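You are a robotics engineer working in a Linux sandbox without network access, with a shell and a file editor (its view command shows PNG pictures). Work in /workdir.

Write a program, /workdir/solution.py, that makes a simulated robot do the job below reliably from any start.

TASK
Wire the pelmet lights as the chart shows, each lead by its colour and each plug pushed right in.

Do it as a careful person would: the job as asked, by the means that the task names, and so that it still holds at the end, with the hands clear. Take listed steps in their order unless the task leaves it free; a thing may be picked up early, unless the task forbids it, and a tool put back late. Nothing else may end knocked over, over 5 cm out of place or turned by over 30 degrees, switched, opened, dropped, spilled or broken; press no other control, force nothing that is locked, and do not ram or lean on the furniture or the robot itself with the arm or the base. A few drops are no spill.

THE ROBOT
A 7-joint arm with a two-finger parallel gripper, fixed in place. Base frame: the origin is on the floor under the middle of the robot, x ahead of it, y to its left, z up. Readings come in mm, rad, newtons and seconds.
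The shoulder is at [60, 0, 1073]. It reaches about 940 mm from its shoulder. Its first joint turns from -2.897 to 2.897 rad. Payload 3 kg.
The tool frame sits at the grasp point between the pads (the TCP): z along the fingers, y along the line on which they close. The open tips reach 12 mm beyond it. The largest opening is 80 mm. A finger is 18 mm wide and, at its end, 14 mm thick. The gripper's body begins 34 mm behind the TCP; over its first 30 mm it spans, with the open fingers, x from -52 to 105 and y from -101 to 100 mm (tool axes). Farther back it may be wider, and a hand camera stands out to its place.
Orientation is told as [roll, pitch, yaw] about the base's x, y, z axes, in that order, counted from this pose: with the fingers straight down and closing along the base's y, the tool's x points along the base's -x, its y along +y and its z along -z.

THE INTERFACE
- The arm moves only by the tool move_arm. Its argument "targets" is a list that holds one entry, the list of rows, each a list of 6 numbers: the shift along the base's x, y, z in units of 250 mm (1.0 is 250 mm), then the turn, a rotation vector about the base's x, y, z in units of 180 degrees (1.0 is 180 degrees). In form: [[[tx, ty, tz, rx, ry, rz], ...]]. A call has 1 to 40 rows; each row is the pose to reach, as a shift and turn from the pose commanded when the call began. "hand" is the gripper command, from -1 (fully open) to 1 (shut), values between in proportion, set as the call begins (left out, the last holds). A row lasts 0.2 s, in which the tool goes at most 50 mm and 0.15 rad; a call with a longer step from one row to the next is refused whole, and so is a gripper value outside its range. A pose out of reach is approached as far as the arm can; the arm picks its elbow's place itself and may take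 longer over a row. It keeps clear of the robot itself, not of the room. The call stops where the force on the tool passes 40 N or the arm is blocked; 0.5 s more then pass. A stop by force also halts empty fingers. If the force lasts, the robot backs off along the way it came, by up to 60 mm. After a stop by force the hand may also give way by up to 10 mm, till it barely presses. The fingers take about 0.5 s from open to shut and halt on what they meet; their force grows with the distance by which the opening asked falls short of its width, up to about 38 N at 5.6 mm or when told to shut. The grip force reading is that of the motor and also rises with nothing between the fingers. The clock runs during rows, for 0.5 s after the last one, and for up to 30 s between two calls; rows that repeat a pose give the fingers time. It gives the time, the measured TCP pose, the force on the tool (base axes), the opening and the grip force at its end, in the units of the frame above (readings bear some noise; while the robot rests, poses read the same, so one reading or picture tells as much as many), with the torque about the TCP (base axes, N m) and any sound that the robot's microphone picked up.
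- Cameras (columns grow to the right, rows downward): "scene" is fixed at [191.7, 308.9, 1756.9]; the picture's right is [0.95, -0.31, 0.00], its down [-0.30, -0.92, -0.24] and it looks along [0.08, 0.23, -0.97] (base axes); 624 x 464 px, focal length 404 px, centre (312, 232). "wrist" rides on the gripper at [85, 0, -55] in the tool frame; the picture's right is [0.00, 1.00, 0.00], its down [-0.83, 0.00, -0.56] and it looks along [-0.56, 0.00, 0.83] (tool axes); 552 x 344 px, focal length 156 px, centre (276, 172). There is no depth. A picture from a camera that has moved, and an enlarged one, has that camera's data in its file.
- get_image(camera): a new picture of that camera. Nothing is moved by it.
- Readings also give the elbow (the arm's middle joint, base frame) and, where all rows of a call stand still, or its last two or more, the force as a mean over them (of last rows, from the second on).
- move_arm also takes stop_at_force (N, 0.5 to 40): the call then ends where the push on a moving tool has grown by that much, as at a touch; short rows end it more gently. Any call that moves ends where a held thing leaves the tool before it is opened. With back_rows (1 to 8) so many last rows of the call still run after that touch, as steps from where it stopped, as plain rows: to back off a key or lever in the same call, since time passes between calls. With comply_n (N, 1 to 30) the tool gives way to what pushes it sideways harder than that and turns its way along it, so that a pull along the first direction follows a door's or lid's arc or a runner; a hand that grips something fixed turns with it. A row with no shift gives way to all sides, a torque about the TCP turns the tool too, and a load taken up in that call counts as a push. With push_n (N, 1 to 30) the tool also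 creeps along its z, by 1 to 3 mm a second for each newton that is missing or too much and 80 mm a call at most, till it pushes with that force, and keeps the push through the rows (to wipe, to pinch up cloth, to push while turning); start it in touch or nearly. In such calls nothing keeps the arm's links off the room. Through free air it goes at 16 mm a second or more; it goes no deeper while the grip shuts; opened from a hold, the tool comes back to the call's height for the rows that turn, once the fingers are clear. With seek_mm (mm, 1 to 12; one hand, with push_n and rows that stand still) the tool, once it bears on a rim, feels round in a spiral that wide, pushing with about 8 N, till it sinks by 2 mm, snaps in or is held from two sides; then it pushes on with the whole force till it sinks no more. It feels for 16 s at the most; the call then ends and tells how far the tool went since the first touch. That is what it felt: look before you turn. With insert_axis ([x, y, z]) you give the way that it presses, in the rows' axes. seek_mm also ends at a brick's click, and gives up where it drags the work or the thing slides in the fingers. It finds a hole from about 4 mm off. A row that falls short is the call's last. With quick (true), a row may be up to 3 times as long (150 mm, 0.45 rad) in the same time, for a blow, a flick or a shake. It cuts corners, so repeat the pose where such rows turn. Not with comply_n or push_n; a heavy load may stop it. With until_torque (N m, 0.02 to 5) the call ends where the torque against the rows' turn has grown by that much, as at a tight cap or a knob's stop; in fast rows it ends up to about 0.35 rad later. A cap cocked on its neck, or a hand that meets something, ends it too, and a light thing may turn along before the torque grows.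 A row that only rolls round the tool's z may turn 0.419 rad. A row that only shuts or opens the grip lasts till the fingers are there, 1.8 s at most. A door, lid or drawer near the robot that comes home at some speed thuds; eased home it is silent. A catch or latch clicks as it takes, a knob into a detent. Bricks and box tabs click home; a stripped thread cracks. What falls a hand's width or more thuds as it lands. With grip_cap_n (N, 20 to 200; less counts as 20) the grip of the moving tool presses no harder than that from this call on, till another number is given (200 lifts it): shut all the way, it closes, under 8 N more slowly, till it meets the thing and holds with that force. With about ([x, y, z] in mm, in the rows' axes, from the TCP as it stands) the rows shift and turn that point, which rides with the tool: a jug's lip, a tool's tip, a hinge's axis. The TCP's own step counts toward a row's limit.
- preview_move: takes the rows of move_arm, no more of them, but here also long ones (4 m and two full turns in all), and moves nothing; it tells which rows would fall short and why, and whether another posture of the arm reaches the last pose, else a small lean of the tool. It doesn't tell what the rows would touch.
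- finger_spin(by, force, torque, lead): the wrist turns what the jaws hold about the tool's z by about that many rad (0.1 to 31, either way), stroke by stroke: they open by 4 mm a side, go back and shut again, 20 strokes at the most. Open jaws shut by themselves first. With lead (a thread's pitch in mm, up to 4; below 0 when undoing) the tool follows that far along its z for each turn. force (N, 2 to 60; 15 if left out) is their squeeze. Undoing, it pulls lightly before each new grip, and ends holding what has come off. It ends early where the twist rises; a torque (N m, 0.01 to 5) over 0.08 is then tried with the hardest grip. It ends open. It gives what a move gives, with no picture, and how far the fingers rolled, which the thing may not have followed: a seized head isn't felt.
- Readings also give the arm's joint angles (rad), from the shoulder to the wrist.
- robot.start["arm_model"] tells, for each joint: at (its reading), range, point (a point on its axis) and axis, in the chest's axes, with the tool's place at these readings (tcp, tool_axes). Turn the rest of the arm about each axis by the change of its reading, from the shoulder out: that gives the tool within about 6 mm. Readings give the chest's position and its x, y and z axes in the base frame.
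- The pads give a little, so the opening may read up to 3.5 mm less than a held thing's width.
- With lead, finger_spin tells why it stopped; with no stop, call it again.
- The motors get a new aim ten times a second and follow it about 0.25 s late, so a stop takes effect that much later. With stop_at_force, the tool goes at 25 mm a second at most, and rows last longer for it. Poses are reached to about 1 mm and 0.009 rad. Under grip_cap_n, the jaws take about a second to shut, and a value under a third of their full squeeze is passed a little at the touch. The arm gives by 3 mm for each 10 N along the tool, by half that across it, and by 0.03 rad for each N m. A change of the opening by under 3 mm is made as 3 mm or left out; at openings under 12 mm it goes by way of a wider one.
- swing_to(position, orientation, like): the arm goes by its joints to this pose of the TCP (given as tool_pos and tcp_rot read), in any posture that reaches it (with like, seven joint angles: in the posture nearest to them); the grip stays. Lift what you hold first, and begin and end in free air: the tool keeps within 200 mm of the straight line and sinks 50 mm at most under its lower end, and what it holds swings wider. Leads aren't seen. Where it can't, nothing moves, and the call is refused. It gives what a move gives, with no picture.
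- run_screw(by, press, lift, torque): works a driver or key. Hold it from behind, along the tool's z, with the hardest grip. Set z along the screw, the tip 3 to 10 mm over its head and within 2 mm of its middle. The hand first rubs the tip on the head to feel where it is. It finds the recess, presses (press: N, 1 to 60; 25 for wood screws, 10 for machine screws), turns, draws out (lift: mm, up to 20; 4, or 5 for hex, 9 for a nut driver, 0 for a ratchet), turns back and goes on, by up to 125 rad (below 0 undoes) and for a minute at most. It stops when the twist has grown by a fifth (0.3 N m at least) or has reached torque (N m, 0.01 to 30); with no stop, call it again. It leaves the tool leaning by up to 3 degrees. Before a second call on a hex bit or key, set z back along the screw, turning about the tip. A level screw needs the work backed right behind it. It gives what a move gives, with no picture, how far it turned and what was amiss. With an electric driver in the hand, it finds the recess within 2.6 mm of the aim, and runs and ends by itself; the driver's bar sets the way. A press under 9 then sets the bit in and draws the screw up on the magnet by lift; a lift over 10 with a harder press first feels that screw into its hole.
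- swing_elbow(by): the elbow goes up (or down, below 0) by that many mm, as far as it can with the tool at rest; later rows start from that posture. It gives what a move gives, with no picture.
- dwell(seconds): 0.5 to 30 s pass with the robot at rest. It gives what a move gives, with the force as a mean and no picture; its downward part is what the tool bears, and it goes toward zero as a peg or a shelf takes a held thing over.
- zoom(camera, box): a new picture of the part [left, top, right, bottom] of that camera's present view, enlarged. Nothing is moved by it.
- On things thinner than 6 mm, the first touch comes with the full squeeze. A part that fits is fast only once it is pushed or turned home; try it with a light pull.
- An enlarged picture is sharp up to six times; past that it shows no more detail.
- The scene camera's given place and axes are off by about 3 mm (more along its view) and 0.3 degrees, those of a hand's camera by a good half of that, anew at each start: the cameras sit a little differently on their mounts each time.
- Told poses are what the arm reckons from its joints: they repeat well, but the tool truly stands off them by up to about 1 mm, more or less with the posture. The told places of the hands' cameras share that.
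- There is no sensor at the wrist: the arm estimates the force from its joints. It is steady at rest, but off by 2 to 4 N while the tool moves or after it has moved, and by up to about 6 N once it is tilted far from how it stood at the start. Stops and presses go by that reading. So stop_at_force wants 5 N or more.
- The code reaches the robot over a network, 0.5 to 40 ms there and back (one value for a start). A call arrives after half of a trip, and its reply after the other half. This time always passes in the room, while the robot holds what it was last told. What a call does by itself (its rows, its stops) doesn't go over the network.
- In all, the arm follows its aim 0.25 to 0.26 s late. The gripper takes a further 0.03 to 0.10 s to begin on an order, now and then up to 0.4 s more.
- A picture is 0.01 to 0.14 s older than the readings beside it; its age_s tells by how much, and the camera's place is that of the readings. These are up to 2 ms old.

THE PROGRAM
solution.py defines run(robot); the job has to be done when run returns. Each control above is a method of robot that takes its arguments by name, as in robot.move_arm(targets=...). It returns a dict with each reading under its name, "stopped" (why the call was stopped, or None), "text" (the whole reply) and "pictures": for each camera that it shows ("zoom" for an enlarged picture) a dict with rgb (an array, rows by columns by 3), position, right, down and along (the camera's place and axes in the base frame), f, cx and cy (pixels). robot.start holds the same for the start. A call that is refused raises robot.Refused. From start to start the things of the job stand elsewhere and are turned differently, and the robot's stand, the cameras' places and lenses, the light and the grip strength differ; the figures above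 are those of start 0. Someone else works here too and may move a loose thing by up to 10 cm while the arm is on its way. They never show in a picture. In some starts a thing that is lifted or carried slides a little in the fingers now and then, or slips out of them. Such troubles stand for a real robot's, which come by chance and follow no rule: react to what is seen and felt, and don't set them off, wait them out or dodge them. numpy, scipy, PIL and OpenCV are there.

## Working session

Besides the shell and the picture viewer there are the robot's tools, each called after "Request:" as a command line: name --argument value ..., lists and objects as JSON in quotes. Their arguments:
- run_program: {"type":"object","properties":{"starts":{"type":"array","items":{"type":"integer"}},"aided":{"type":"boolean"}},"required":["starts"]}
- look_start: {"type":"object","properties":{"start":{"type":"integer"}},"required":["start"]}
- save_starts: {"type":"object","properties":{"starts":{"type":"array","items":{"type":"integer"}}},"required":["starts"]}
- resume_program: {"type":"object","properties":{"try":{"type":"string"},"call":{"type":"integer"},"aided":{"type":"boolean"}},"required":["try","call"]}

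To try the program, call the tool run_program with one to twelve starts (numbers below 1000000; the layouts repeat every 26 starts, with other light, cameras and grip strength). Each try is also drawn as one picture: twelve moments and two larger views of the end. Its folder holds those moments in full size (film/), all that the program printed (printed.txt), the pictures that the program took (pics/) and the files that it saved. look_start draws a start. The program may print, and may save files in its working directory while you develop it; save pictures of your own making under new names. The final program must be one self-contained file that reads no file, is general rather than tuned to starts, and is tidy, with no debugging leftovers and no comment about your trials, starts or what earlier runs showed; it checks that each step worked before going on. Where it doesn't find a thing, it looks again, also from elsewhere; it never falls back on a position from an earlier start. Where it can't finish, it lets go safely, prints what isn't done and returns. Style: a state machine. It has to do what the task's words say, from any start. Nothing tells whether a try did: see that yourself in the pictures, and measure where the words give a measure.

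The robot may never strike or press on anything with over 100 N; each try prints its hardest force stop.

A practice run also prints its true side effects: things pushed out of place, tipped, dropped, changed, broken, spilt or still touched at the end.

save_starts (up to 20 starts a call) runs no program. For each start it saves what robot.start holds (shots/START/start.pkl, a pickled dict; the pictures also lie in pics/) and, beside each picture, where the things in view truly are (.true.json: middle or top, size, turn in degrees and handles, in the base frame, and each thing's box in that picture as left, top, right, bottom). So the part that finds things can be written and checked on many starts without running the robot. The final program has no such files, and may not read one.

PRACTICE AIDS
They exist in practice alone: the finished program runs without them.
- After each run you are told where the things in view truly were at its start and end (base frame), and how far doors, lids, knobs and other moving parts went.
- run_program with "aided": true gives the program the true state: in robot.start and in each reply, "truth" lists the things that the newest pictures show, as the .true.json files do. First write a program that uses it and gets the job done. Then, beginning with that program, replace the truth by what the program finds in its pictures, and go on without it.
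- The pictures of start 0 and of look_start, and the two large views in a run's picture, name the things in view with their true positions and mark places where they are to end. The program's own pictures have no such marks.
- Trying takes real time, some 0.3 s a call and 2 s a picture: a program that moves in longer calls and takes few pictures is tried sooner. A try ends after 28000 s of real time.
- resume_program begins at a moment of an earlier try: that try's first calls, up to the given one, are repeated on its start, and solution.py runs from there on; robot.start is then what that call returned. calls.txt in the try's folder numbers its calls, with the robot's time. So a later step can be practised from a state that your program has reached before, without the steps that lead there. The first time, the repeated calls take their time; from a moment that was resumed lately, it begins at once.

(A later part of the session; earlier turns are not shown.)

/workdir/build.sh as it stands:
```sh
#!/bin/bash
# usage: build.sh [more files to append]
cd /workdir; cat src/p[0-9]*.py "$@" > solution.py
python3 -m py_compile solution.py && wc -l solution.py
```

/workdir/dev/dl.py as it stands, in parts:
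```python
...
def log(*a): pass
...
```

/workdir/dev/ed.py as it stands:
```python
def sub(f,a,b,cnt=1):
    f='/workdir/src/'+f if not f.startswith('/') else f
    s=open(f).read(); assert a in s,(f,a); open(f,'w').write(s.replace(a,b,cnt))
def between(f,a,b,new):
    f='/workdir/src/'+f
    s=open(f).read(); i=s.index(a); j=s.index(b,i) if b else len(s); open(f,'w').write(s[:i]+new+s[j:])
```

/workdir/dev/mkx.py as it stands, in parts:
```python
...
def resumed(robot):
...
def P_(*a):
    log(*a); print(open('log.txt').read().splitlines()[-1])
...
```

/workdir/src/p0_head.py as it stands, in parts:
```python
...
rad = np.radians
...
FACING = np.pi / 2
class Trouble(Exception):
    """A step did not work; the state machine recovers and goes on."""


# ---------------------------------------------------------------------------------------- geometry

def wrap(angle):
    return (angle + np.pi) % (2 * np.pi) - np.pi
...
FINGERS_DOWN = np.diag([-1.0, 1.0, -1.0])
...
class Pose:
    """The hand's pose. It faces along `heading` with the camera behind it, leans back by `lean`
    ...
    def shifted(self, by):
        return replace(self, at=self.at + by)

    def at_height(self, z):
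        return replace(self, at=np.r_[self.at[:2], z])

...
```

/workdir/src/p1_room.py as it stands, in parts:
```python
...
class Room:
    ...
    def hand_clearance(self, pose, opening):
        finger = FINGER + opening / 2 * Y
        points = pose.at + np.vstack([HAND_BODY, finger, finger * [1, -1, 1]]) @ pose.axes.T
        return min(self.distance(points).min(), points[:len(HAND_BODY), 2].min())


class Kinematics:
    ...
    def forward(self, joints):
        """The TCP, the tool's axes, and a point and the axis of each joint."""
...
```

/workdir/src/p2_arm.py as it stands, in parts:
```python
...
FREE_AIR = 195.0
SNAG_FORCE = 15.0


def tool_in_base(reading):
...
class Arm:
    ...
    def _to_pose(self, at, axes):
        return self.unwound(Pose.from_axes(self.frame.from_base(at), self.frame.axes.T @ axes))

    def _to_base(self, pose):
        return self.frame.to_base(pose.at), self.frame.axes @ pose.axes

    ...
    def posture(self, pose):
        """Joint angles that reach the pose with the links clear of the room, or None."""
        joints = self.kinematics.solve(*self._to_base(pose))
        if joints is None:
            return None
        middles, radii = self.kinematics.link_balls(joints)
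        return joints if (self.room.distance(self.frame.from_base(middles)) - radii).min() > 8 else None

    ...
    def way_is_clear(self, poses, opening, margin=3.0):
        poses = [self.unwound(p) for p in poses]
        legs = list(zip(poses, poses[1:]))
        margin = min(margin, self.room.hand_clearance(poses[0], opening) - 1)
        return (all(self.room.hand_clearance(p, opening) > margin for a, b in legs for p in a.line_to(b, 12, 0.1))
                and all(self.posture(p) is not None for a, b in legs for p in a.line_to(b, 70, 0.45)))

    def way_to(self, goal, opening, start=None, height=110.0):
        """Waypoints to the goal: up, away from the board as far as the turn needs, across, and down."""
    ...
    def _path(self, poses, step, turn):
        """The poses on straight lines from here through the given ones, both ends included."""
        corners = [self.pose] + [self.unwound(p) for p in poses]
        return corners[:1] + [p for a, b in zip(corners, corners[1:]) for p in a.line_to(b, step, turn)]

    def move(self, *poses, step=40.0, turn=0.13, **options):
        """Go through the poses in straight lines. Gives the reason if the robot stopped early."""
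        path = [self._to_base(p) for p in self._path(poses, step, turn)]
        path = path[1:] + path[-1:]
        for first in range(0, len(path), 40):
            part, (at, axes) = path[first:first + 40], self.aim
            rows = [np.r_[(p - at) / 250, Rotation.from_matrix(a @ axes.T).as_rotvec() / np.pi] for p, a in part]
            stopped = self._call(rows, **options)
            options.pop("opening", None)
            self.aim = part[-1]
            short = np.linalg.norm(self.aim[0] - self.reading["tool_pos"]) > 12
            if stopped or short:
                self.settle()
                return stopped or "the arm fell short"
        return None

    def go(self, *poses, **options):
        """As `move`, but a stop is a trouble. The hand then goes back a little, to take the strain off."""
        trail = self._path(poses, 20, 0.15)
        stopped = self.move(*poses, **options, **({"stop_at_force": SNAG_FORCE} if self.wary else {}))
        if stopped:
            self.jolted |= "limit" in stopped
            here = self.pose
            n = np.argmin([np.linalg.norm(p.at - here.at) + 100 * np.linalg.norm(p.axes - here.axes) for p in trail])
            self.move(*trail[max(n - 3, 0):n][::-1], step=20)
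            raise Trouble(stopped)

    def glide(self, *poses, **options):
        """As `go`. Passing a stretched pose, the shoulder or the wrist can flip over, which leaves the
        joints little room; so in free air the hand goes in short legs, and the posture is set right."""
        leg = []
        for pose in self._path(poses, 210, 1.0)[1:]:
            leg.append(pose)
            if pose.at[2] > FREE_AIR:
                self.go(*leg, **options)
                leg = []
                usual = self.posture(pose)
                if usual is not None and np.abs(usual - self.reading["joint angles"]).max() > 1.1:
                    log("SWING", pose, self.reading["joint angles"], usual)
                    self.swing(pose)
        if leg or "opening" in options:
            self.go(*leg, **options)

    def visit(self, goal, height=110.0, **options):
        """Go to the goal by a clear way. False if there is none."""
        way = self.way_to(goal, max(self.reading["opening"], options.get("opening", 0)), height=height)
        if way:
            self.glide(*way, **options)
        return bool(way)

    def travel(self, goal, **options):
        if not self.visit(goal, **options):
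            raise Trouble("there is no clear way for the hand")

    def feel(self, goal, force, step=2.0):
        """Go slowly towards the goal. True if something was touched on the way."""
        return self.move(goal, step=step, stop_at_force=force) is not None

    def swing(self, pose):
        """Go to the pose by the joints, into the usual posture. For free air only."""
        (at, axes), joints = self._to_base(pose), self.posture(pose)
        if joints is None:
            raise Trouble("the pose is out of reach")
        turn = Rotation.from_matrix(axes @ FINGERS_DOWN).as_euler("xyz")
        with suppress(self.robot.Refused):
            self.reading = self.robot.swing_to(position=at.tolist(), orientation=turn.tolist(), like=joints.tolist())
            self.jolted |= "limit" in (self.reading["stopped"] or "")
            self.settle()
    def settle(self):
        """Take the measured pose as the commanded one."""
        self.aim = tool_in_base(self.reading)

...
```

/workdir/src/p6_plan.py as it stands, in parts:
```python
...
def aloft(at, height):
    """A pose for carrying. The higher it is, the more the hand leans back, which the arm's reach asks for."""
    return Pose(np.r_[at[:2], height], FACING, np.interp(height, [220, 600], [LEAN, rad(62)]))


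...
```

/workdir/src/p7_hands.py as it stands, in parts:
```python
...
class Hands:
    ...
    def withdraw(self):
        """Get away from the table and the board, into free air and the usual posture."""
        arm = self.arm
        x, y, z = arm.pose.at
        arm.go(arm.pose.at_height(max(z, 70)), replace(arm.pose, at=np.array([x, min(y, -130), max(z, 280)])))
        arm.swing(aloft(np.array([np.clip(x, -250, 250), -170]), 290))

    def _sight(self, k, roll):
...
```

```bash
cd /workdir && cat src/p5_table.py
```

```text
# ------------------------------------------------------------------------------ plugs in pictures

def blurred(image, sigma):
    return cv2.GaussianBlur(image.astype(np.float32), (0, 0), sigma)


def disc(radius):
    return cv2.getStructuringElement(cv2.MORPH_ELLIPSE, (2 * radius + 1, 2 * radius + 1))


def widened(mask, radius):
    return cv2.dilate(mask.astype(np.uint8), disc(radius)) > 0


def mean_around(image, where, sigma):
    """The image's local mean over the pixels `where`."""
    return ((blurred(image * where, sigma) + 1e-3 * (image * where).sum() / (where.sum() + 1))
            / (blurred(where, sigma) + 1e-3))


def lead_masks(rgb, reach=9):
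    """Where each lead's colour shows, where the green table does, and where a pin may glint.

    The black lead is told from shadows by the light on the table within about `reach` pixels.
    """
    hue, saturation, value = hue_saturation_value(rgb)
    chroma, glare = saturation * value, value > 1.4 * np.median(value)
    tinted = (saturation > 0.45 - 0.2 * glare) & (value > 28) & (chroma > 0.42 * cv2.dilate(chroma, disc(2)))
    masks = {"red": tinted & ((hue < 24) | (hue > 335)), "blue": tinted & (hue > 192) & (hue < 250),
             "yellow": tinted & (hue > 36) & (hue < 68)}
    coloured = masks["red"] | masks["blue"] | masks["yellow"]
    red, green, blue = cv2.split(blurred(rgb, 0.6))
    greenness = green - (red + blue) / 2
    masks["table"] = (hue > 85) & (hue < 185) & (greenness > 0.12 * green + 2)
    light, tint = (image / (mean_around(image, masks["table"], reach) + 1) for image in (green, greenness))
    masks["black"] = ~widened(coloured, 2) & (tint + 0.5 * light < 0.8) & (light < 1.3)
    masks["pin"] = ~coloured & (light > 1.3) & (greenness < 0.12 * green)
    return masks


@dataclass(frozen=True, eq=False)
class Plug:
    """A plug: the middle of its body, where its pin points, and how far the pin is raised."""
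    colour: str
    at: np.ndarray
    heading: float
    pitch: float = 0.0

    def point(self, along):
        return self.at + along * (np.cos(self.pitch) * towards(self.heading) + np.sin(self.pitch) * Z)

    def surroundings(self, reach):
        return self.at + grid([-reach, reach], [-reach, reach], [-reach / 2, reach / 2])


ROUNDING = 3.0


def body_edges():
    """Points on the edges of the plug's body, less its rounding; each edge's direction and its corner."""
    half = np.array([SHOULDER, PLUG_HALF_WIDTH, PLUG_HALF_WIDTH]) - ROUNDING
    rows = []
    for axis, count in ((0, 8), (1, 4), (2, 4)):
        direction = np.eye(3)[axis]
        for corner in np.insert(grid([-1, 1], [-1, 1]), axis, 0, axis=1):
            rows += [(half * (corner + t * direction), direction, corner) for t in np.linspace(-1, 1, count)]
    return np.array(rows).transpose(1, 0, 2)


BODY_EDGES = body_edges()


def outline_match(view, mask, poses, margin):
    """For each pose (x, y, z, heading, pitch), the share of the body's outline that bounds the mask."""
    points, directions, corners = BODY_EDGES
    axes = Rotation.from_euler("ZY", poses[:, 3:] * [1, -1]).as_matrix()
    rays = unit(points - (view.at - poses[:, None, :3]) @ axes)
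    normals = np.cross(rays, directions)
    weights = np.linalg.norm(normals, axis=2)
    normals *= (np.sign((normals * corners).sum(2)) / (weights + 1e-6))[..., None]
    weights *= (normals * corners).min(2) > -0.02
    inside, outside = (view.sample(image, poses[:, None, :3] + (points + r * normals) @ axes.transpose(0, 2, 1))
                       for image, r in ((mask, ROUNDING - margin), (1 - mask, ROUNDING + margin)))
    return (weights * inside * outside).sum(1) / weights.sum(1)


def fit_plug(sights, guess, spread):
    """The plug near the guess whose outline fits the (view, mask) pairs best, and how well (up to 1).

    `spread` holds the first steps of the search: along the plug, across it, up, turning and pitching.
    """
    pose = np.r_[guess.at, guess.heading, guess.pitch]
    steps = grid(*[[0, -s, s] if s else [0] for s in spread])
    steps[:, :3] = Frame(yaw=guess.heading).to_base(steps[:, :3])
    for scale, margin in ((1, 2.4), (0.5, 1.6), (0.25, 1.0), (0.1, 0.6)):
        soft = [(view, blurred(mask, 0.5 * margin * view.focal / np.linalg.norm(view.at - guess.at)))
                for view, mask in sights]
        for _ in range(6):
            poses = pose + scale * steps
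            scores = np.mean([outline_match(view, mask, poses, margin) for view, mask in soft], 0)
            pose = poses[scores.argmax()]
            if scores.argmax() == 0:
                break
    match = min(outline_match(view, mask.astype(np.float32), pose[None], 1.8)[0] for view, mask in sights)
    return Plug(guess.colour, pose[:3], *pose[3:]), match


def lying_plug(sights, guess):
    """The plug near the guess that fits the (view, mask) pairs best, and how well.

    One view can't tell height from pitch, and two tell the height only roughly. So the plug is taken to
    rest with its lower end on the table or on a cable, unless that fits plainly worse.
    """
    def resting(plug, pitch, spread):
        view, height = sights[-1][0], PLUG_HALF_WIDTH + 11.5 * abs(pitch)
        height += CABLE_WIDTH * (len(sights) > 1 and plug.at[2] > height + CABLE_WIDTH)
        return fit_plug(sights, replace(plug, at=view.on_plane(view.project(plug.at), 2, height), pitch=pitch), spread)

    if len(sights) == 1:
        fits = [resting(guess, -dip, (3, 3, 0, rad(6), 0)) for dip in rad([0, 10, 20, 30, 40])]
        return max(fits, key=lambda fit: fit[1] + 0.03 * fit[0].pitch)
    free, match = fit_plug(sights, guess, (2, 1, 2, rad(3), rad(4)))
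    fit = resting(free, free.pitch * (abs(free.pitch) > rad(4.5)), (2, 1, 0, rad(3), 0))
    return fit if fit[1] > match - 0.15 else (free, match)


def right_way_round(plug, view, masks):
    """The plug with its pin ahead and its cable behind, and how plainly these show (up to 3)."""
    def share(name, end, first, last, wide):
        cuts = np.array([end.point(along) + np.linspace(-wide, wide, 9)[:, None] * towards(end.heading + FACING)
                         for along in np.linspace(first, last, 8)])
        return view.sample(masks[name].astype(np.float32), cuts).max(1).mean()

    ends = [plug, replace(plug, heading=plug.heading + np.pi, pitch=-plug.pitch)]
    signs = [share("pin", end, 16, 24, 2) + share(end.colour, end, -19, -28, 5) + share(end.colour, end, -28, -38, 10)
             for end in ends]
    return ends[np.argmax(signs)], abs(signs[0] - signs[1])


# ------------------------------------------------------------------------------ the table from above

MAP_CORNER = np.array([-470.0, -350.0, 3.0])
MAP = plane(MAP_CORNER, X, Y, 920, 362, 1.0)
RIGHT_IN = 2.2  # the widest gap at which a plug counts as pushed right in


def distance_to(mask):
    return cv2.distanceTransform((~mask).astype(np.uint8), cv2.DIST_L2, 5)


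def on_map(image, points):
    """The values of a map (1 mm to a pixel) at the points; 0 outside it."""
    cells = np.round(points[..., :2] - MAP_CORNER[:2]).astype(int)
    within = np.all((cells >= 0) & (cells < image.shape[::-1]), -1)
    return image[cells[..., 1] * within, cells[..., 0] * within] * within


def patches(at, heading, along, across):
    """For each place and heading, a patch of points (places by points by 3)."""
    offsets = grid(along, across)
    return (at[:, None] + offsets[:, :1] * towards(heading)[:, None]
            + offsets[:, 1:] * towards(heading + FACING)[:, None])


def body_templates():
    """For each heading: a filter that answers to a plug's body, but less to a wider heap."""
    offsets = plane(-18 * (X + Y), X, Y, 37, 37, 1.0)
    for heading in rad(np.arange(0, 180, 15)):
        along, across = np.abs(offsets @ towards(heading)), np.abs(offsets @ towards(heading + FACING))
        body, beside = (along < 12) & (across < 6), (along < 12) & (across > 11) & (across < 14)
        yield heading, (body / body.sum() - 0.3 * beside / beside.sum()).astype(np.float32)


def seated_plug(k, colour):
    return Plug(colour, SOCKETS[k] - (SHOULDER + 1) * Y, FACING)


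class Survey:
    """The table as the views from above show it: the plugs in the sockets, a map of each lead, and its
    loose plugs."""

    def __init__(self, views, chart, plugs_in):
        self.views, self.masks = views, [lead_masks(view.rgb) for view in views]
        self.gaps = {k: self._gap(k, colour, k in plugs_in) for k, colour in enumerate(chart)}
        self.plugs_in = {k: seated_plug(k, chart[k]) for k, gap in self.gaps.items() if gap is not None}
        layers = self.layers = [self._layers(view, masks) for view, masks in zip(views, self.masks)]
        nearest = np.argmin([np.abs(MAP[..., 0] - view.at[0]) for view in views], 0)
        self.maps = {name: np.choose(nearest, [layer[name] for layer in layers]) for name in layers[0]}
        self.table = self._table_top()
        self.maps = {name: layer & self.table for name, layer in self.maps.items()}
        self.edge_distance = cv2.distanceTransform(np.pad(self.table, ((1, 0), (1, 1))).astype(np.uint8),
                                                   cv2.DIST_L2, 5)[1:, 1:-1]
        self.traces = {}
        self.plugs = {colour: self._find_plugs(colour) for colour in COLOURS}

    def _gap(self, k, colour, was_in):
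        """How far a plug of that colour stands out from the socket's face; None if there is none in it."""
        n = self.nearest_view(SOCKETS[k])
        view, top = self.views[n], plane(SOCKETS[k] + [-6, -2, PLUG_HALF_WIDTH], X, -Y, 12.1, 26, 0.25)
        white = view.rgb.min(2).astype(np.float32)
        face = np.percentile(view.sample(white, plane(SOCKETS[k] - [16, 0, 12], X, Z, 32, 30, 1)), 80)
        gap = 0.25 * ((view.sample(white, top) < 0.6 * face).mean(1) > 0.75).argmax()
        body = view.sample(self.masks[n][colour].astype(np.float32), top[56:, 8:-8]).mean()
        return gap if (was_in and gap < RIGHT_IN) or (body > 0.8 and gap < 10) else None

    def lead_on_hand(self):
        """Whether a lead went along with the hand: it then shows in one view far from where it does in the next."""
        strays = [a[colour] & self.table & b["seen"] & (distance_to(b[colour]) > 60) for colour in COLOURS
                  for pair in zip(self.layers, self.layers[1:]) for a, b in (pair, pair[::-1])]
        log("strays", max(stray.sum() for stray in strays))
        return max(stray.sum() for stray in strays) > 300

    @staticmethod
    def _layers(view, masks):
        layers = {name: view.sample(mask.astype(np.float32), MAP) > 0.5 for name, mask in masks.items()}
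        layers["seen"] = ~widened(view.sample(np.ones(view.rgb.shape[:2], np.float32), MAP) < 0.5, 25)
        others = widened(layers["red"] | layers["blue"] | layers["yellow"] | layers["pin"], 3)
        green = view.sample(blurred(view.rgb[..., 1], 0.5), MAP)
        light = np.minimum(green / (mean_around(green, layers["table"] & ~others, 12) + 1), 1)
        light[others] = 0
        thin = light < 0.76 * cv2.morphologyEx(light, cv2.MORPH_CLOSE, disc(5))
        layers["black"] |= thin & ~others
        chroma = np.ptp(view.sample(view.rgb.astype(np.float32), MAP), axis=2)
        layers["vivid"] = np.any([layers[colour] & (chroma > 0.72 * cv2.dilate(chroma * layers[colour], disc(7)))
                                  for colour in COLOURS[1:]], 0)
        return layers

    def _table_top(self):
        green = cv2.morphologyEx(self.maps["table"].astype(np.uint8), cv2.MORPH_OPEN, disc(6))
        if not green.any():
            raise Trouble("the table does not show")
        top = cv2.fillConvexPoly(np.zeros_like(green), cv2.convexHull(cv2.findNonZero(green)), 1)
        return cv2.erode(top, disc(2)) > 0

    def nearest_view(self, point):
        return int(np.argmin([abs(view.at[0] - point[0]) for view in self.views]))

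    def outline(self, plug, margin):
        """The part of the map that the plug covers, as the nearest view sees it."""
        body = Frame(plug.at, plug.heading).to_base(grid(*[[-h, h] for h in (SHOULDER, 7, 7)]))
        view = self.views[self.nearest_view(plug.at)]
        corners = view.on_plane(view.project(np.vstack([body, plug.point(PIN_TIP), plug.point(RELIEF_END)])), 2, 3)
        hull = cv2.convexHull(np.round(corners - MAP_CORNER)[:, :2].astype(np.int32))
        return widened(cv2.fillConvexPoly(np.zeros(MAP.shape[:2], np.uint8), hull, 1), margin)

    def _find_plugs(self, colour):
        seated = self.seated(colour)
        mask = self.maps[colour].copy()
        for plug in seated:
            mask &= ~self.outline(plug, 5)
        headings, filters = zip(*body_templates())
        answers = np.array([cv2.filter2D(mask.astype(np.float32), -1, f) for f in filters])
        best, found = answers.max(0), []
        for _ in range(5):
            cell = np.unravel_index(best.argmax(), best.shape)
            if best[cell] < 0.6:
                break
            guess = Plug(colour, MAP[cell] + 4 * Z, headings[answers[:, cell[0], cell[1]].argmax()])
            n = self.nearest_view(guess.at)
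            plug, match = fit_plug([(self.views[n], self.masks[n][colour])], guess, (2, 2, 0, rad(8), 0))
            best[self.outline(guess, 4)] = 0
            if match > 0.45 and all(np.linalg.norm(plug.at - other.at) > 12 for _, other in found):
                plug, sure = right_way_round(plug, self.views[n], self.masks[n])
                found.append((match + 0.1 * sure, plug))
        return [plug for _, plug in sorted(found, key=lambda f: -f[0])][:2 - len(seated)]

    def others(self, colour):
        return np.any([self.maps[c] for c in COLOURS if c != colour], 0)

    def trace(self, plug, step=6.0, beams=150):
        """The cable's course from the plug on: places and headings, `step` apart, as far as it shows."""
        if plug in self.traces:
            return self.traces[plug]
        own = np.clip(1.5 * blurred(self.maps[plug.colour], 1.2), 0, 1)
        worth = np.maximum(2 * own - 1, np.where(widened(self.others(plug.colour), 4) | ~self.table, -0.15, -1))
        worth = np.pad(worth[:-1], ((0, 1), (0, 0))) + 0.15
        view = self.views[self.nearest_view(plug.at)]
        start = view.on_plane(view.project(plug.point(RELIEF_END)), 2, 3)
        turns = rad(np.array([0, -6, 6, -13, 13, -22, 22, -33, 33]))
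        paths, scores, best = np.array([[[*start, plug.heading + np.pi]]]), np.zeros(1), (0.0, None)
        for _ in range(int(CABLE_LENGTH / step)):
            headings = paths[:, -1, 3:] + turns
            ahead = paths[:, -1, None, :3] + step * towards(headings)
            gain = sum(on_map(worth, ahead - back * towards(headings)) - 0.15 for back in (0, step / 2)) / 2
            totals = (scores[:, None] + gain - 2.5 * turns ** 2).ravel()
            ends = np.c_[ahead.reshape(-1, 3), headings.ravel()]
            order = np.argsort(-totals)
            _, distinct = np.unique(np.round(ends[order] / [2, 2, 1, 0.2]), axis=0, return_index=True)
            keep = order[np.sort(distinct)[:beams]]
            paths, scores = np.concatenate([paths[keep // len(turns)], ends[keep, None]], 1), totals[keep]
            if scores[0] > best[0] or best[1] is None:
                best = scores[0], paths[0]
        return self.traces.setdefault(plug, best[1])

    def seated(self, colour):
        return [plug for plug in self.plugs_in.values() if plug.colour == colour]

    def courses(self, colour):
        """The lead's course from each loose end on, as far as it lies on the table.

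        Gives the end's plug (None if it is hidden) and rows of a place, the heading away from that
        plug, and the distance from it along the lead.
        """
        def measured(path, unseen=0.0):
            course = np.c_[path, unseen - RELIEF_END + 6.0 * np.arange(len(path))]
            return course[course[:, 4] < LEAD_LENGTH - 170]

        plugs, seated = self.plugs[colour], self.seated(colour)
        courses = [(plug, measured(self.trace(plug))) for plug in plugs]
        if len(plugs) + len(seated) < 2 and self.maps[colour].any():
            middle = MAP[np.unravel_index((self.maps[colour] * self.edge_distance).argmax(), MAP.shape[:2])]
            starts = plugs + seated or [Plug(colour, middle - RELIEF_END * towards(a), a) for a in np.arange(0, 6, 0.5)]
            path = max((self.trace(start) for start in starts), key=len)[::-1] + [0, 0, 0, np.pi]
            course = measured(path, np.clip(CABLE_LENGTH - 6.0 * len(path), 0, 150))
            courses.append((None, course[:max(len(path) - 25, 0)] if seated else course))
        return [(plug, course) for plug, course in courses if len(course) > 1]

    def length_under(self, plug, others):
        """How much of the lead has to slide out from under the other leads if this plug is lifted.

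        A coloured cable pales where another crosses over it; the black one lies under where the other doesn't.
        """
        path = self.trace(plug)
        cuts = patches(path[:, :3], path[:, 3], np.arange(-5, 1), np.arange(-4, 5)).reshape(-1, 9, 3)
        hidden = ~on_map(self.maps[plug.colour] & (self.maps["vivid"] | (plug.colour == "black")), cuts).any(1)
        lengths = [0.0]
        for other in others:
            if plug.colour == "black":
                covered = on_map(self.maps[other] & self.maps["vivid"], cuts[:, 3:6]).all(1)
            else:
                covered = on_map(widened(self.maps[other], 8 if other == "black" else 1), cuts[:, 4])
            lengths += list(LEAD_LENGTH - np.flatnonzero(hidden & covered))
        return max(lengths)
```

```bash
cd /workdir && cp -r src old/src_031 && cat > /tmp/e.py <<'E'
exec(open('/workdir/dev/ed.py').read())
between('p2_arm.py','    def glide(self','    def visit(','''    def glide(self, *poses, **options):
        """As `go`. Passing a stretched pose, the shoulder or the wrist can flip over, which leaves the
        joints little room; so in free air the hand goes in short legs, and the posture is set right."""
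        leg = []
        for pose in self._path(poses, 210, 1.0)[1:]:
            leg.append(pose)
            if pose.at[2] > FREE_AIR:
                self._go_leg(leg, **options)
                leg = []
                usual = self.posture(pose)
                if usual is not None and np.abs(usual - self.reading["joint angles"]).max() > 1.1:
                    log("SWING", pose, self.reading["joint angles"], usual)
                    self.swing(pose)
        if leg or "opening" in options:
            self._go_leg(leg or [self.pose], **options)

    def _go_leg(self, poses, **options):
        try:
            self.go(*poses, **options)
        except OutOfReach:
            if not (self.unwind_wrist() and self.way_is_clear([self.pose, poses[-1]], self.reading["opening"])):
                raise
            self.go(poses[-1], **options)
        if self.unwind_wrist():
            self.go(poses[-1])

    def unwind_wrist(self):
        """Passing its straight pose, the wrist can wind up by half a turn instead of bending the other way.
        If it has, and there is room, the hand circles back about the forearm. Gives whether it did."""
        *_, twist, bend, _ = self.reading["joint angles"]
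        if bend > 0.1 or abs(twist) < 1.8 or self.pose.at[2] < 70:
            return False
        for _ in range(9):
            *upper, twist, _, roll = self.reading["joint angles"]
            back, unwound = np.clip(twist, -0.6, 0.6), abs(twist) < 0.3
            _, axes, *_ = self.kinematics.forward(np.r_[upper, twist - back, 0.4 if unwound else -0.4, roll + back])
            pose = self._to_pose(self.aim[0], axes)
            log("UNWIND", self.reading["joint angles"], pose)
            if self.room.hand_clearance(pose, self.reading["opening"]) < 10 or self.move(pose) or unwound:
                break
        return True

''')
sub('p2_arm.py','''return stopped or "the arm fell short"''','''return stopped or FELL_SHORT''')
sub('p2_arm.py','''            raise Trouble(stopped)''','''            raise OutOfReach(stopped) if stopped == FELL_SHORT else Trouble(stopped)''')
sub('p2_arm.py','''SNAG_FORCE = 15.0
''','''SNAG_FORCE = 15.0
FELL_SHORT = "the arm fell short"
''')
sub('p0_head.py','''    """A step did not work; the state machine recovers and goes on."""
''','''    """A step did not work; the state machine recovers and goes on."""


class OutOfReach(Trouble):
    """The arm met nothing, but its joints did not get it there."""
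''')
sub('p7_hands.py','''        arm.go(arm.pose.at_height(max(z, 70)), replace(arm.pose, at=np.array([x, min(y, -130), max(z, 280)])))
''','''        with suppress(OutOfReach):
            arm.glide(arm.pose.at_height(max(z, 70)), replace(arm.pose, at=np.array([x, min(y, -130), max(z, 280)])))
''')
sub('p7_hands.py','''        arm.swing(aloft(np.array([np.clip(x, -250, 250), -170]), 290))
''','''        if arm.pose.at[2] > 140:
            arm.swing(aloft(np.array([np.clip(x, -250, 250), -170]), 290))
''')
E
python3 /tmp/e.py && cat > dev/e1.py <<'E'

def run(robot):
    job=resumed(robot); a=job.arm
    P_('at',a.pose,a.reading['joint angles'])
    try:
        a.travel(Pose(np.array([-200., -122, 290.0]), FACING, rad(-15)))
    except Trouble as t: P_('TROUBLE',t)
    P_('at',a.pose,a.reading['joint angles'])
    print(open('log.txt').read())
E
python3 dev/mkx.py 031_start337 dev/e1.py
```

```text
Traceback (most recent call last):
  File "/workdir/dev/mkx.py", line 4, in <module>
    j=json.load(open(d+'/pics/000_wrist.json'))
                ~~~~^^^^^^^^^^^^^^^^^^^^^^^^^^
FileNotFoundError: [Errno 2] No such file or directory: '/workdir/runs/031_start337/pics/000_wrist.json'
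```

```bash
cd /workdir && sed -i "/^j=json.load/d" dev/mkx.py && python3 dev/mkx.py 031_start337 dev/e1.py
```

```text
1820 solution.py
```

Request:
resume_program --try "031_start337" --call 35

```text
start 337: the program ran to its end; ended at 75 s after 14 calls; force stops 0; side effects: none; picture: runs/035_start337/film.png
truly, at the start (base frame, mm): black lead middle [525.0, 399.0, 743.0]; black plug middle [365.0, 400.0, 747.0], turned -71.0 degrees; black plug middle [372.0, 446.0, 747.0], turned 83.0 degrees; red lead middle [98.0, 392.0, 743.0]; red plug middle [224.0, 295.0, 747.0], turned 72.0 degrees; red plug middle [247.0, 335.0, 747.0], turned -118.0 degrees; blue lead middle [599.0, 303.0, 743.0]; blue plug middle [440.0, 288.0, 747.0], turned -102.0 degrees; blue plug middle [442.0, 334.0, 747.0], turned -87.0 degrees; yellow lead middle [113.0, 533.0, 743.0]; yellow plug middle [229.0, 424.0, 747.0], turned -127.0 degrees; yellow plug middle [255.0, 462.0, 747.0], turned 78.0 degrees
truly, at the end (base frame, mm): black lead middle [524.0, 399.0, 743.0]; black plug middle [365.0, 399.0, 747.0], turned 176.0 degrees; black plug middle [372.0, 446.0, 747.0], turned 90.0 degrees; red plug middle [247.0, 335.0, 747.0], turned -118.0 degrees; blue lead middle [599.0, 303.0, 743.0]; blue plug middle [440.0, 288.0, 747.0], turned -102.0 degrees; blue plug middle [442.0, 334.0, 747.0], turned -87.0 degrees; yellow lead middle [263.0, 539.0, 745.0]; yellow plug middle [308.0, 367.0, 748.0], turned -97.0 degrees; yellow plug middle [289.0, 440.0, 747.0], turned 115.0 degrees; wiring chart middle [325.0, 709.0, 1013.0], turned 0.0 degrees
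[1] at (-19.9,-170.6,50.6 h30 l25 r0) [1.883, 0.567, -0.62, 2.358, 2.412, -0.017, -1.546]
[14] TROUBLE the arm fell short
[14] at (-45.6,-163.6,135.7 h23 l33 r-4) [1.358, 0.302, 0.113, 2.55, 1.609, -0.571, -0.654]
[1] at (-19.9,-170.6,50.6 h30 l25 r0) [1.883, 0.567, -0.62, 2.358, 2.412, -0.017, -1.546]
[2]    < ['joint angles: [0.794, 0.234, 0.442, 2.196, 2.845, -0.572, -2.601]', 'out of reach, approached as far as the arm can: row 6 (row 6: joint 5, 6 at its end (1 is at the shoulder); short by 10.0 mm and 0.052 rad)']
[3] UNWIND [1.077, 0.244, 0.159, 2.32, 2.503, -0.351, -2.004] (-45.6,-163.6,135.7 h34 l31 r-2)
[4] UNWIND [2.354, 0.415, -0.974, 2.489, 2.236, -0.119, -1.384] (-45.6,-163.6,135.7 h28 l47 r-9)
[5]    < ['joint angles: [2.429, 0.473, -1.037, 2.494, 2.278, -0.089, -1.379]', "out of reach, approached as far as the arm can: row 1 (row 1: the arm would meet the robot's body; short by 0.0 mm and 0.07 rad)"]
[5] UNWIND [2.429, 0.473, -1.037, 2.494, 2.278, -0.089, -1.379] (-45.6,-163.6,135.7 h26 l49 r-10)
[6] UNWIND [2.402, 0.515, -1.073, 2.412, 2.69, -0.126, -1.819] (-45.6,-163.6,135.7 h22 l46 r-15)
[7] UNWIND [2.232, 0.494, -0.909, 2.321, 2.686, -0.288, -1.817] (-45.6,-163.6,135.7 h23 l44 r-11)
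[8] UNWIND [2.175, 0.428, -0.876, 2.339, 2.677, -0.26, -1.841] (-45.6,-163.6,135.7 h23 l42 r-9)
[9] UNWIND [2.063, 0.374, -0.789, 2.334, 2.684, -0.269, -1.878] (-45.6,-163.6,135.7 h23 l39 r-8)
[10] UNWIND [1.923, 0.323, -0.677, 2.325, 2.705, -0.278, -1.932] (-45.6,-163.6,135.7 h23 l36 r-6)
[11] UNWIND [1.737, 0.284, -0.525, 2.307, 2.759, -0.293, -2.023] (-45.6,-163.6,135.7 h23 l33 r-4)
[13]    < ['joint angles: [0.506, 0.314, 0.661, 2.168, 2.878, -0.572, -2.531]', 'out of reach, approached as far as the arm can: row 4 (row 4: joint 5, 6 at its end (1 is at the shoulder); short by 12.0 mm and 0.105 rad)']
[14] TROUBLE the arm fell short
[14] at (-45.6,-163.6,135.7 h23 l33 r-4) [1.358, 0.302, 0.113, 2.55, 1.609, -0.571, -0.654]
```

```bash
cd /workdir && cat > dev/e1.py <<'E'

def sw(a,pose,like=True):
    (at, axes), joints = a._to_base(pose), a.posture(pose)
    turn = Rotation.from_matrix(axes @ FINGERS_DOWN).as_euler("xyz")
    try:
        k=dict(like=joints.tolist()) if like else {}
        t=a.reading['time']
        a.reading = a.robot.swing_to(position=at.tolist(), orientation=turn.tolist(), **k); a.settle()
        P_('swung',pose,a.reading['joint angles'],a.reading['stopped'],a.reading['time']-t); return True
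    except a.robot.Refused as e:
        P_('refused',pose,joints,str(e)[:400]); return False

def run(robot):
    job=resumed(robot); a=job.arm
    P_('at',a.pose,a.reading['joint angles'])
    goal=Pose(np.array([-200., -122, 290.0]), FACING, rad(-15))
    way=a.way_to(goal,50)
    P_(a.move(*way),a.pose,a.reading['joint angles'])
    for q in (a.pose.at_height(290),goal, replace(goal,at=np.array([0,-150,330.])), aloft(np.array([0,-150]),380)):
        if sw(a,q): break
E
python3 dev/mkx.py 031_start337 dev/e1.py
```

```text
1831 solution.py
```

Request:
resume_program --try "031_start337" --call 35

```text
start 337: the program ran to its end; ended at 65 s after 3 calls; force stops 0; side effects: none; picture: runs/036_start337/film.png
truly, at the start (base frame, mm): black lead middle [525.0, 399.0, 743.0]; black plug middle [365.0, 400.0, 747.0], turned -71.0 degrees; black plug middle [372.0, 446.0, 747.0], turned 83.0 degrees; red lead middle [98.0, 392.0, 743.0]; red plug middle [224.0, 295.0, 747.0], turned 72.0 degrees; red plug middle [247.0, 335.0, 747.0], turned -118.0 degrees; blue lead middle [599.0, 303.0, 743.0]; blue plug middle [440.0, 288.0, 747.0], turned -102.0 degrees; blue plug middle [442.0, 334.0, 747.0], turned -87.0 degrees; yellow lead middle [113.0, 533.0, 743.0]; yellow plug middle [229.0, 424.0, 747.0], turned -127.0 degrees; yellow plug middle [255.0, 462.0, 747.0], turned 78.0 degrees
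truly, at the end (base frame, mm): black lead middle [524.0, 399.0, 743.0]; black plug middle [365.0, 399.0, 747.0], turned 176.0 degrees; black plug middle [372.0, 446.0, 747.0], turned 90.0 degrees; red lead middle [98.0, 392.0, 743.0]; red plug middle [224.0, 295.0, 747.0], turned 72.0 degrees; red plug middle [247.0, 335.0, 747.0], turned -118.0 degrees; blue lead middle [599.0, 303.0, 743.0]; blue plug middle [440.0, 288.0, 747.0], turned -102.0 degrees; blue plug middle [442.0, 334.0, 747.0], turned -87.0 degrees; yellow lead middle [263.0, 539.0, 745.0]; yellow plug middle [308.0, 367.0, 748.0], turned -97.0 degrees; yellow plug middle [289.0, 440.0, 747.0], turned 115.0 degrees; wiring chart middle [325.0, 709.0, 1013.0], turned 0.0 degrees
[1] at (-19.9,-170.6,50.6 h30 l25 r0) [1.883, 0.567, -0.62, 2.358, 2.412, -0.017, -1.546]
[2] the arm fell short (-86.6,-153.4,175.5 h52 l11 r-0) [0.794, 0.234, 0.442, 2.196, 2.845, -0.572, -2.601]
[3] swung (-86.6,-153.4,290.0 h52 l11 r-0) [1.108, -0.426, 0.038, 2.672, -0.052, 0.71, 0.269] None 4.90
```

```bash
cd /workdir && python3 - <<'E'
s=open('dev/e1.py').read()
s=s[:s.index('def run')]+'''def run(robot):
    job=resumed(robot); a=job.arm
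    P_('at',a.pose,a.reading['joint angles'],a.reading['opening'])
    goal=Pose(np.array([-200., -122, 290.0]), FACING, rad(-15))
    way=a.way_to(goal,15)
    P_(a.move(*way),a.pose,a.reading['joint angles'])
    for n in range(4):
        if a.reading['joint angles'][4]>2.87: break
        P_(a.move(replace(a.pose,heading=a.pose.heading+0.05,roll=a.pose.roll+0.1*(-1)**n*(n+1)/2).shifted(20*Z)),a.pose,a.reading['joint angles'])
    for q in (a.pose.at_height(290),goal, replace(goal,at=np.array([0,-150,330.])), aloft(np.array([0,-150]),380)):
        if sw(a,q): return
    P_(a.move(replace(a.pose,lean=a.pose.lean+0.3).shifted(-30*Z)),a.pose,a.reading['joint angles'])
    for q in (a.pose.at_height(290),goal, replace(goal,at=np.array([0,-150,330.])), aloft(np.array([0,-150]),380)):
        if sw(a,q): return
'''
open('dev/e1.py','w').write(s)
E
python3 dev/mkx.py 031_start337 dev/e1.py
```

```text
1837 solution.py
```

Request:
resume_program --try "031_start337" --call 33

```text
start 337: the program ran to its end; ended at 60 s after 12 calls; force stops 0; side effects: pl yellow lead a is still touched; picture: runs/037_start337/film.png
truly, at the start (base frame, mm): black lead middle [525.0, 399.0, 743.0]; black plug middle [365.0, 400.0, 747.0], turned -71.0 degrees; black plug middle [372.0, 446.0, 747.0], turned 83.0 degrees; red lead middle [98.0, 392.0, 743.0]; red plug middle [224.0, 295.0, 747.0], turned 72.0 degrees; red plug middle [247.0, 335.0, 747.0], turned -118.0 degrees; blue lead middle [599.0, 303.0, 743.0]; blue plug middle [440.0, 288.0, 747.0], turned -102.0 degrees; blue plug middle [442.0, 334.0, 747.0], turned -87.0 degrees; yellow lead middle [113.0, 533.0, 743.0]; yellow plug middle [229.0, 424.0, 747.0], turned -127.0 degrees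; yellow plug middle [255.0, 462.0, 747.0], turned 78.0 degrees
truly, at the end (base frame, mm): black lead middle [524.0, 399.0, 743.0]; black plug middle [365.0, 399.0, 747.0], turned 178.0 degrees; black plug middle [372.0, 446.0, 747.0], turned 92.0 degrees; red lead middle [98.0, 392.0, 743.0]; red plug middle [224.0, 295.0, 747.0], turned 72.0 degrees; red plug middle [247.0, 335.0, 747.0], turned -118.0 degrees; blue lead middle [599.0, 303.0, 743.0]; blue plug middle [440.0, 288.0, 747.0], turned -102.0 degrees; blue plug middle [442.0, 334.0, 747.0], turned -87.0 degrees; yellow lead middle [268.0, 519.0, 778.0]; yellow plug middle [241.0, 384.0, 891.0], turned -70.0 degrees; yellow plug middle [307.0, 415.0, 747.0], turned -35.0 degrees; wiring chart middle [325.0, 709.0, 1013.0], turned 0.0 degrees
[1] at (-20.0,-170.0,16.0 h30 l25 r0) [1.899, 0.688, -0.625, 2.325, 2.48, 0.063, -1.559] 13.10
[2] the arm fell short (-85.9,-153.0,175.4 h52 l11 r0) [0.791, 0.239, 0.443, 2.189, 2.852, -0.578, -2.604]
[3] the arm fell short (-86.5,-154.5,182.6 h53 l11 r1) [0.67, 0.216, 0.548, 2.206, 2.878, -0.567, -2.665]
[4] refused (-86.5,-154.5,290.0 h53 l11 r1) [1.1, -0.4, 0.0, 2.7, -0.0, 0.7, 0.2] it found no way there; nothing moved
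[5] refused (-200.0,-122.0,290.0 h90 l-15 r0) [1.4, -0.2, -0.0, 2.4, -0.0, 1.2, -0.1] it found no way there; nothing moved
[6] refused (0.0,-150.0,330.0 h90 l-15 r0) [1.0, -0.1, -0.0, 2.2, -0.1, 1.3, -0.5] it found no way there; nothing moved
[7] refused (0.0,-150.0,380.0 h90 l41 r0) [1.0, -0.5, -0.0, 2.6, 0.8, 0.6, -1.2] it found no way there; nothing moved
[8] None (-86.5,-154.5,152.6 h53 l29 r1) [1.25, 0.066, 0.157, 2.56, 2.044, -0.211, -1.616]
[9] refused (-86.5,-154.5,290.0 h53 l29 r1) [1.1, -0.5, 0.0, 2.9, -0.2, 0.3, 0.4] it found no way there; nothing moved
[10] refused (-200.0,-122.0,290.0 h90 l-15 r0) [1.4, -0.2, -0.0, 2.4, -0.0, 1.2, -0.1] it found no way there; nothing moved
[11] refused (0.0,-150.0,330.0 h90 l-15 r0) [1.0, -0.1, -0.0, 2.2, -0.1, 1.3, -0.5] it found no way there; nothing moved
[12] refused (0.0,-150.0,380.0 h90 l41 r0) [1.0, -0.5, -0.0, 2.6, 0.8, 0.6, -1.2] it found no way there; nothing moved
```

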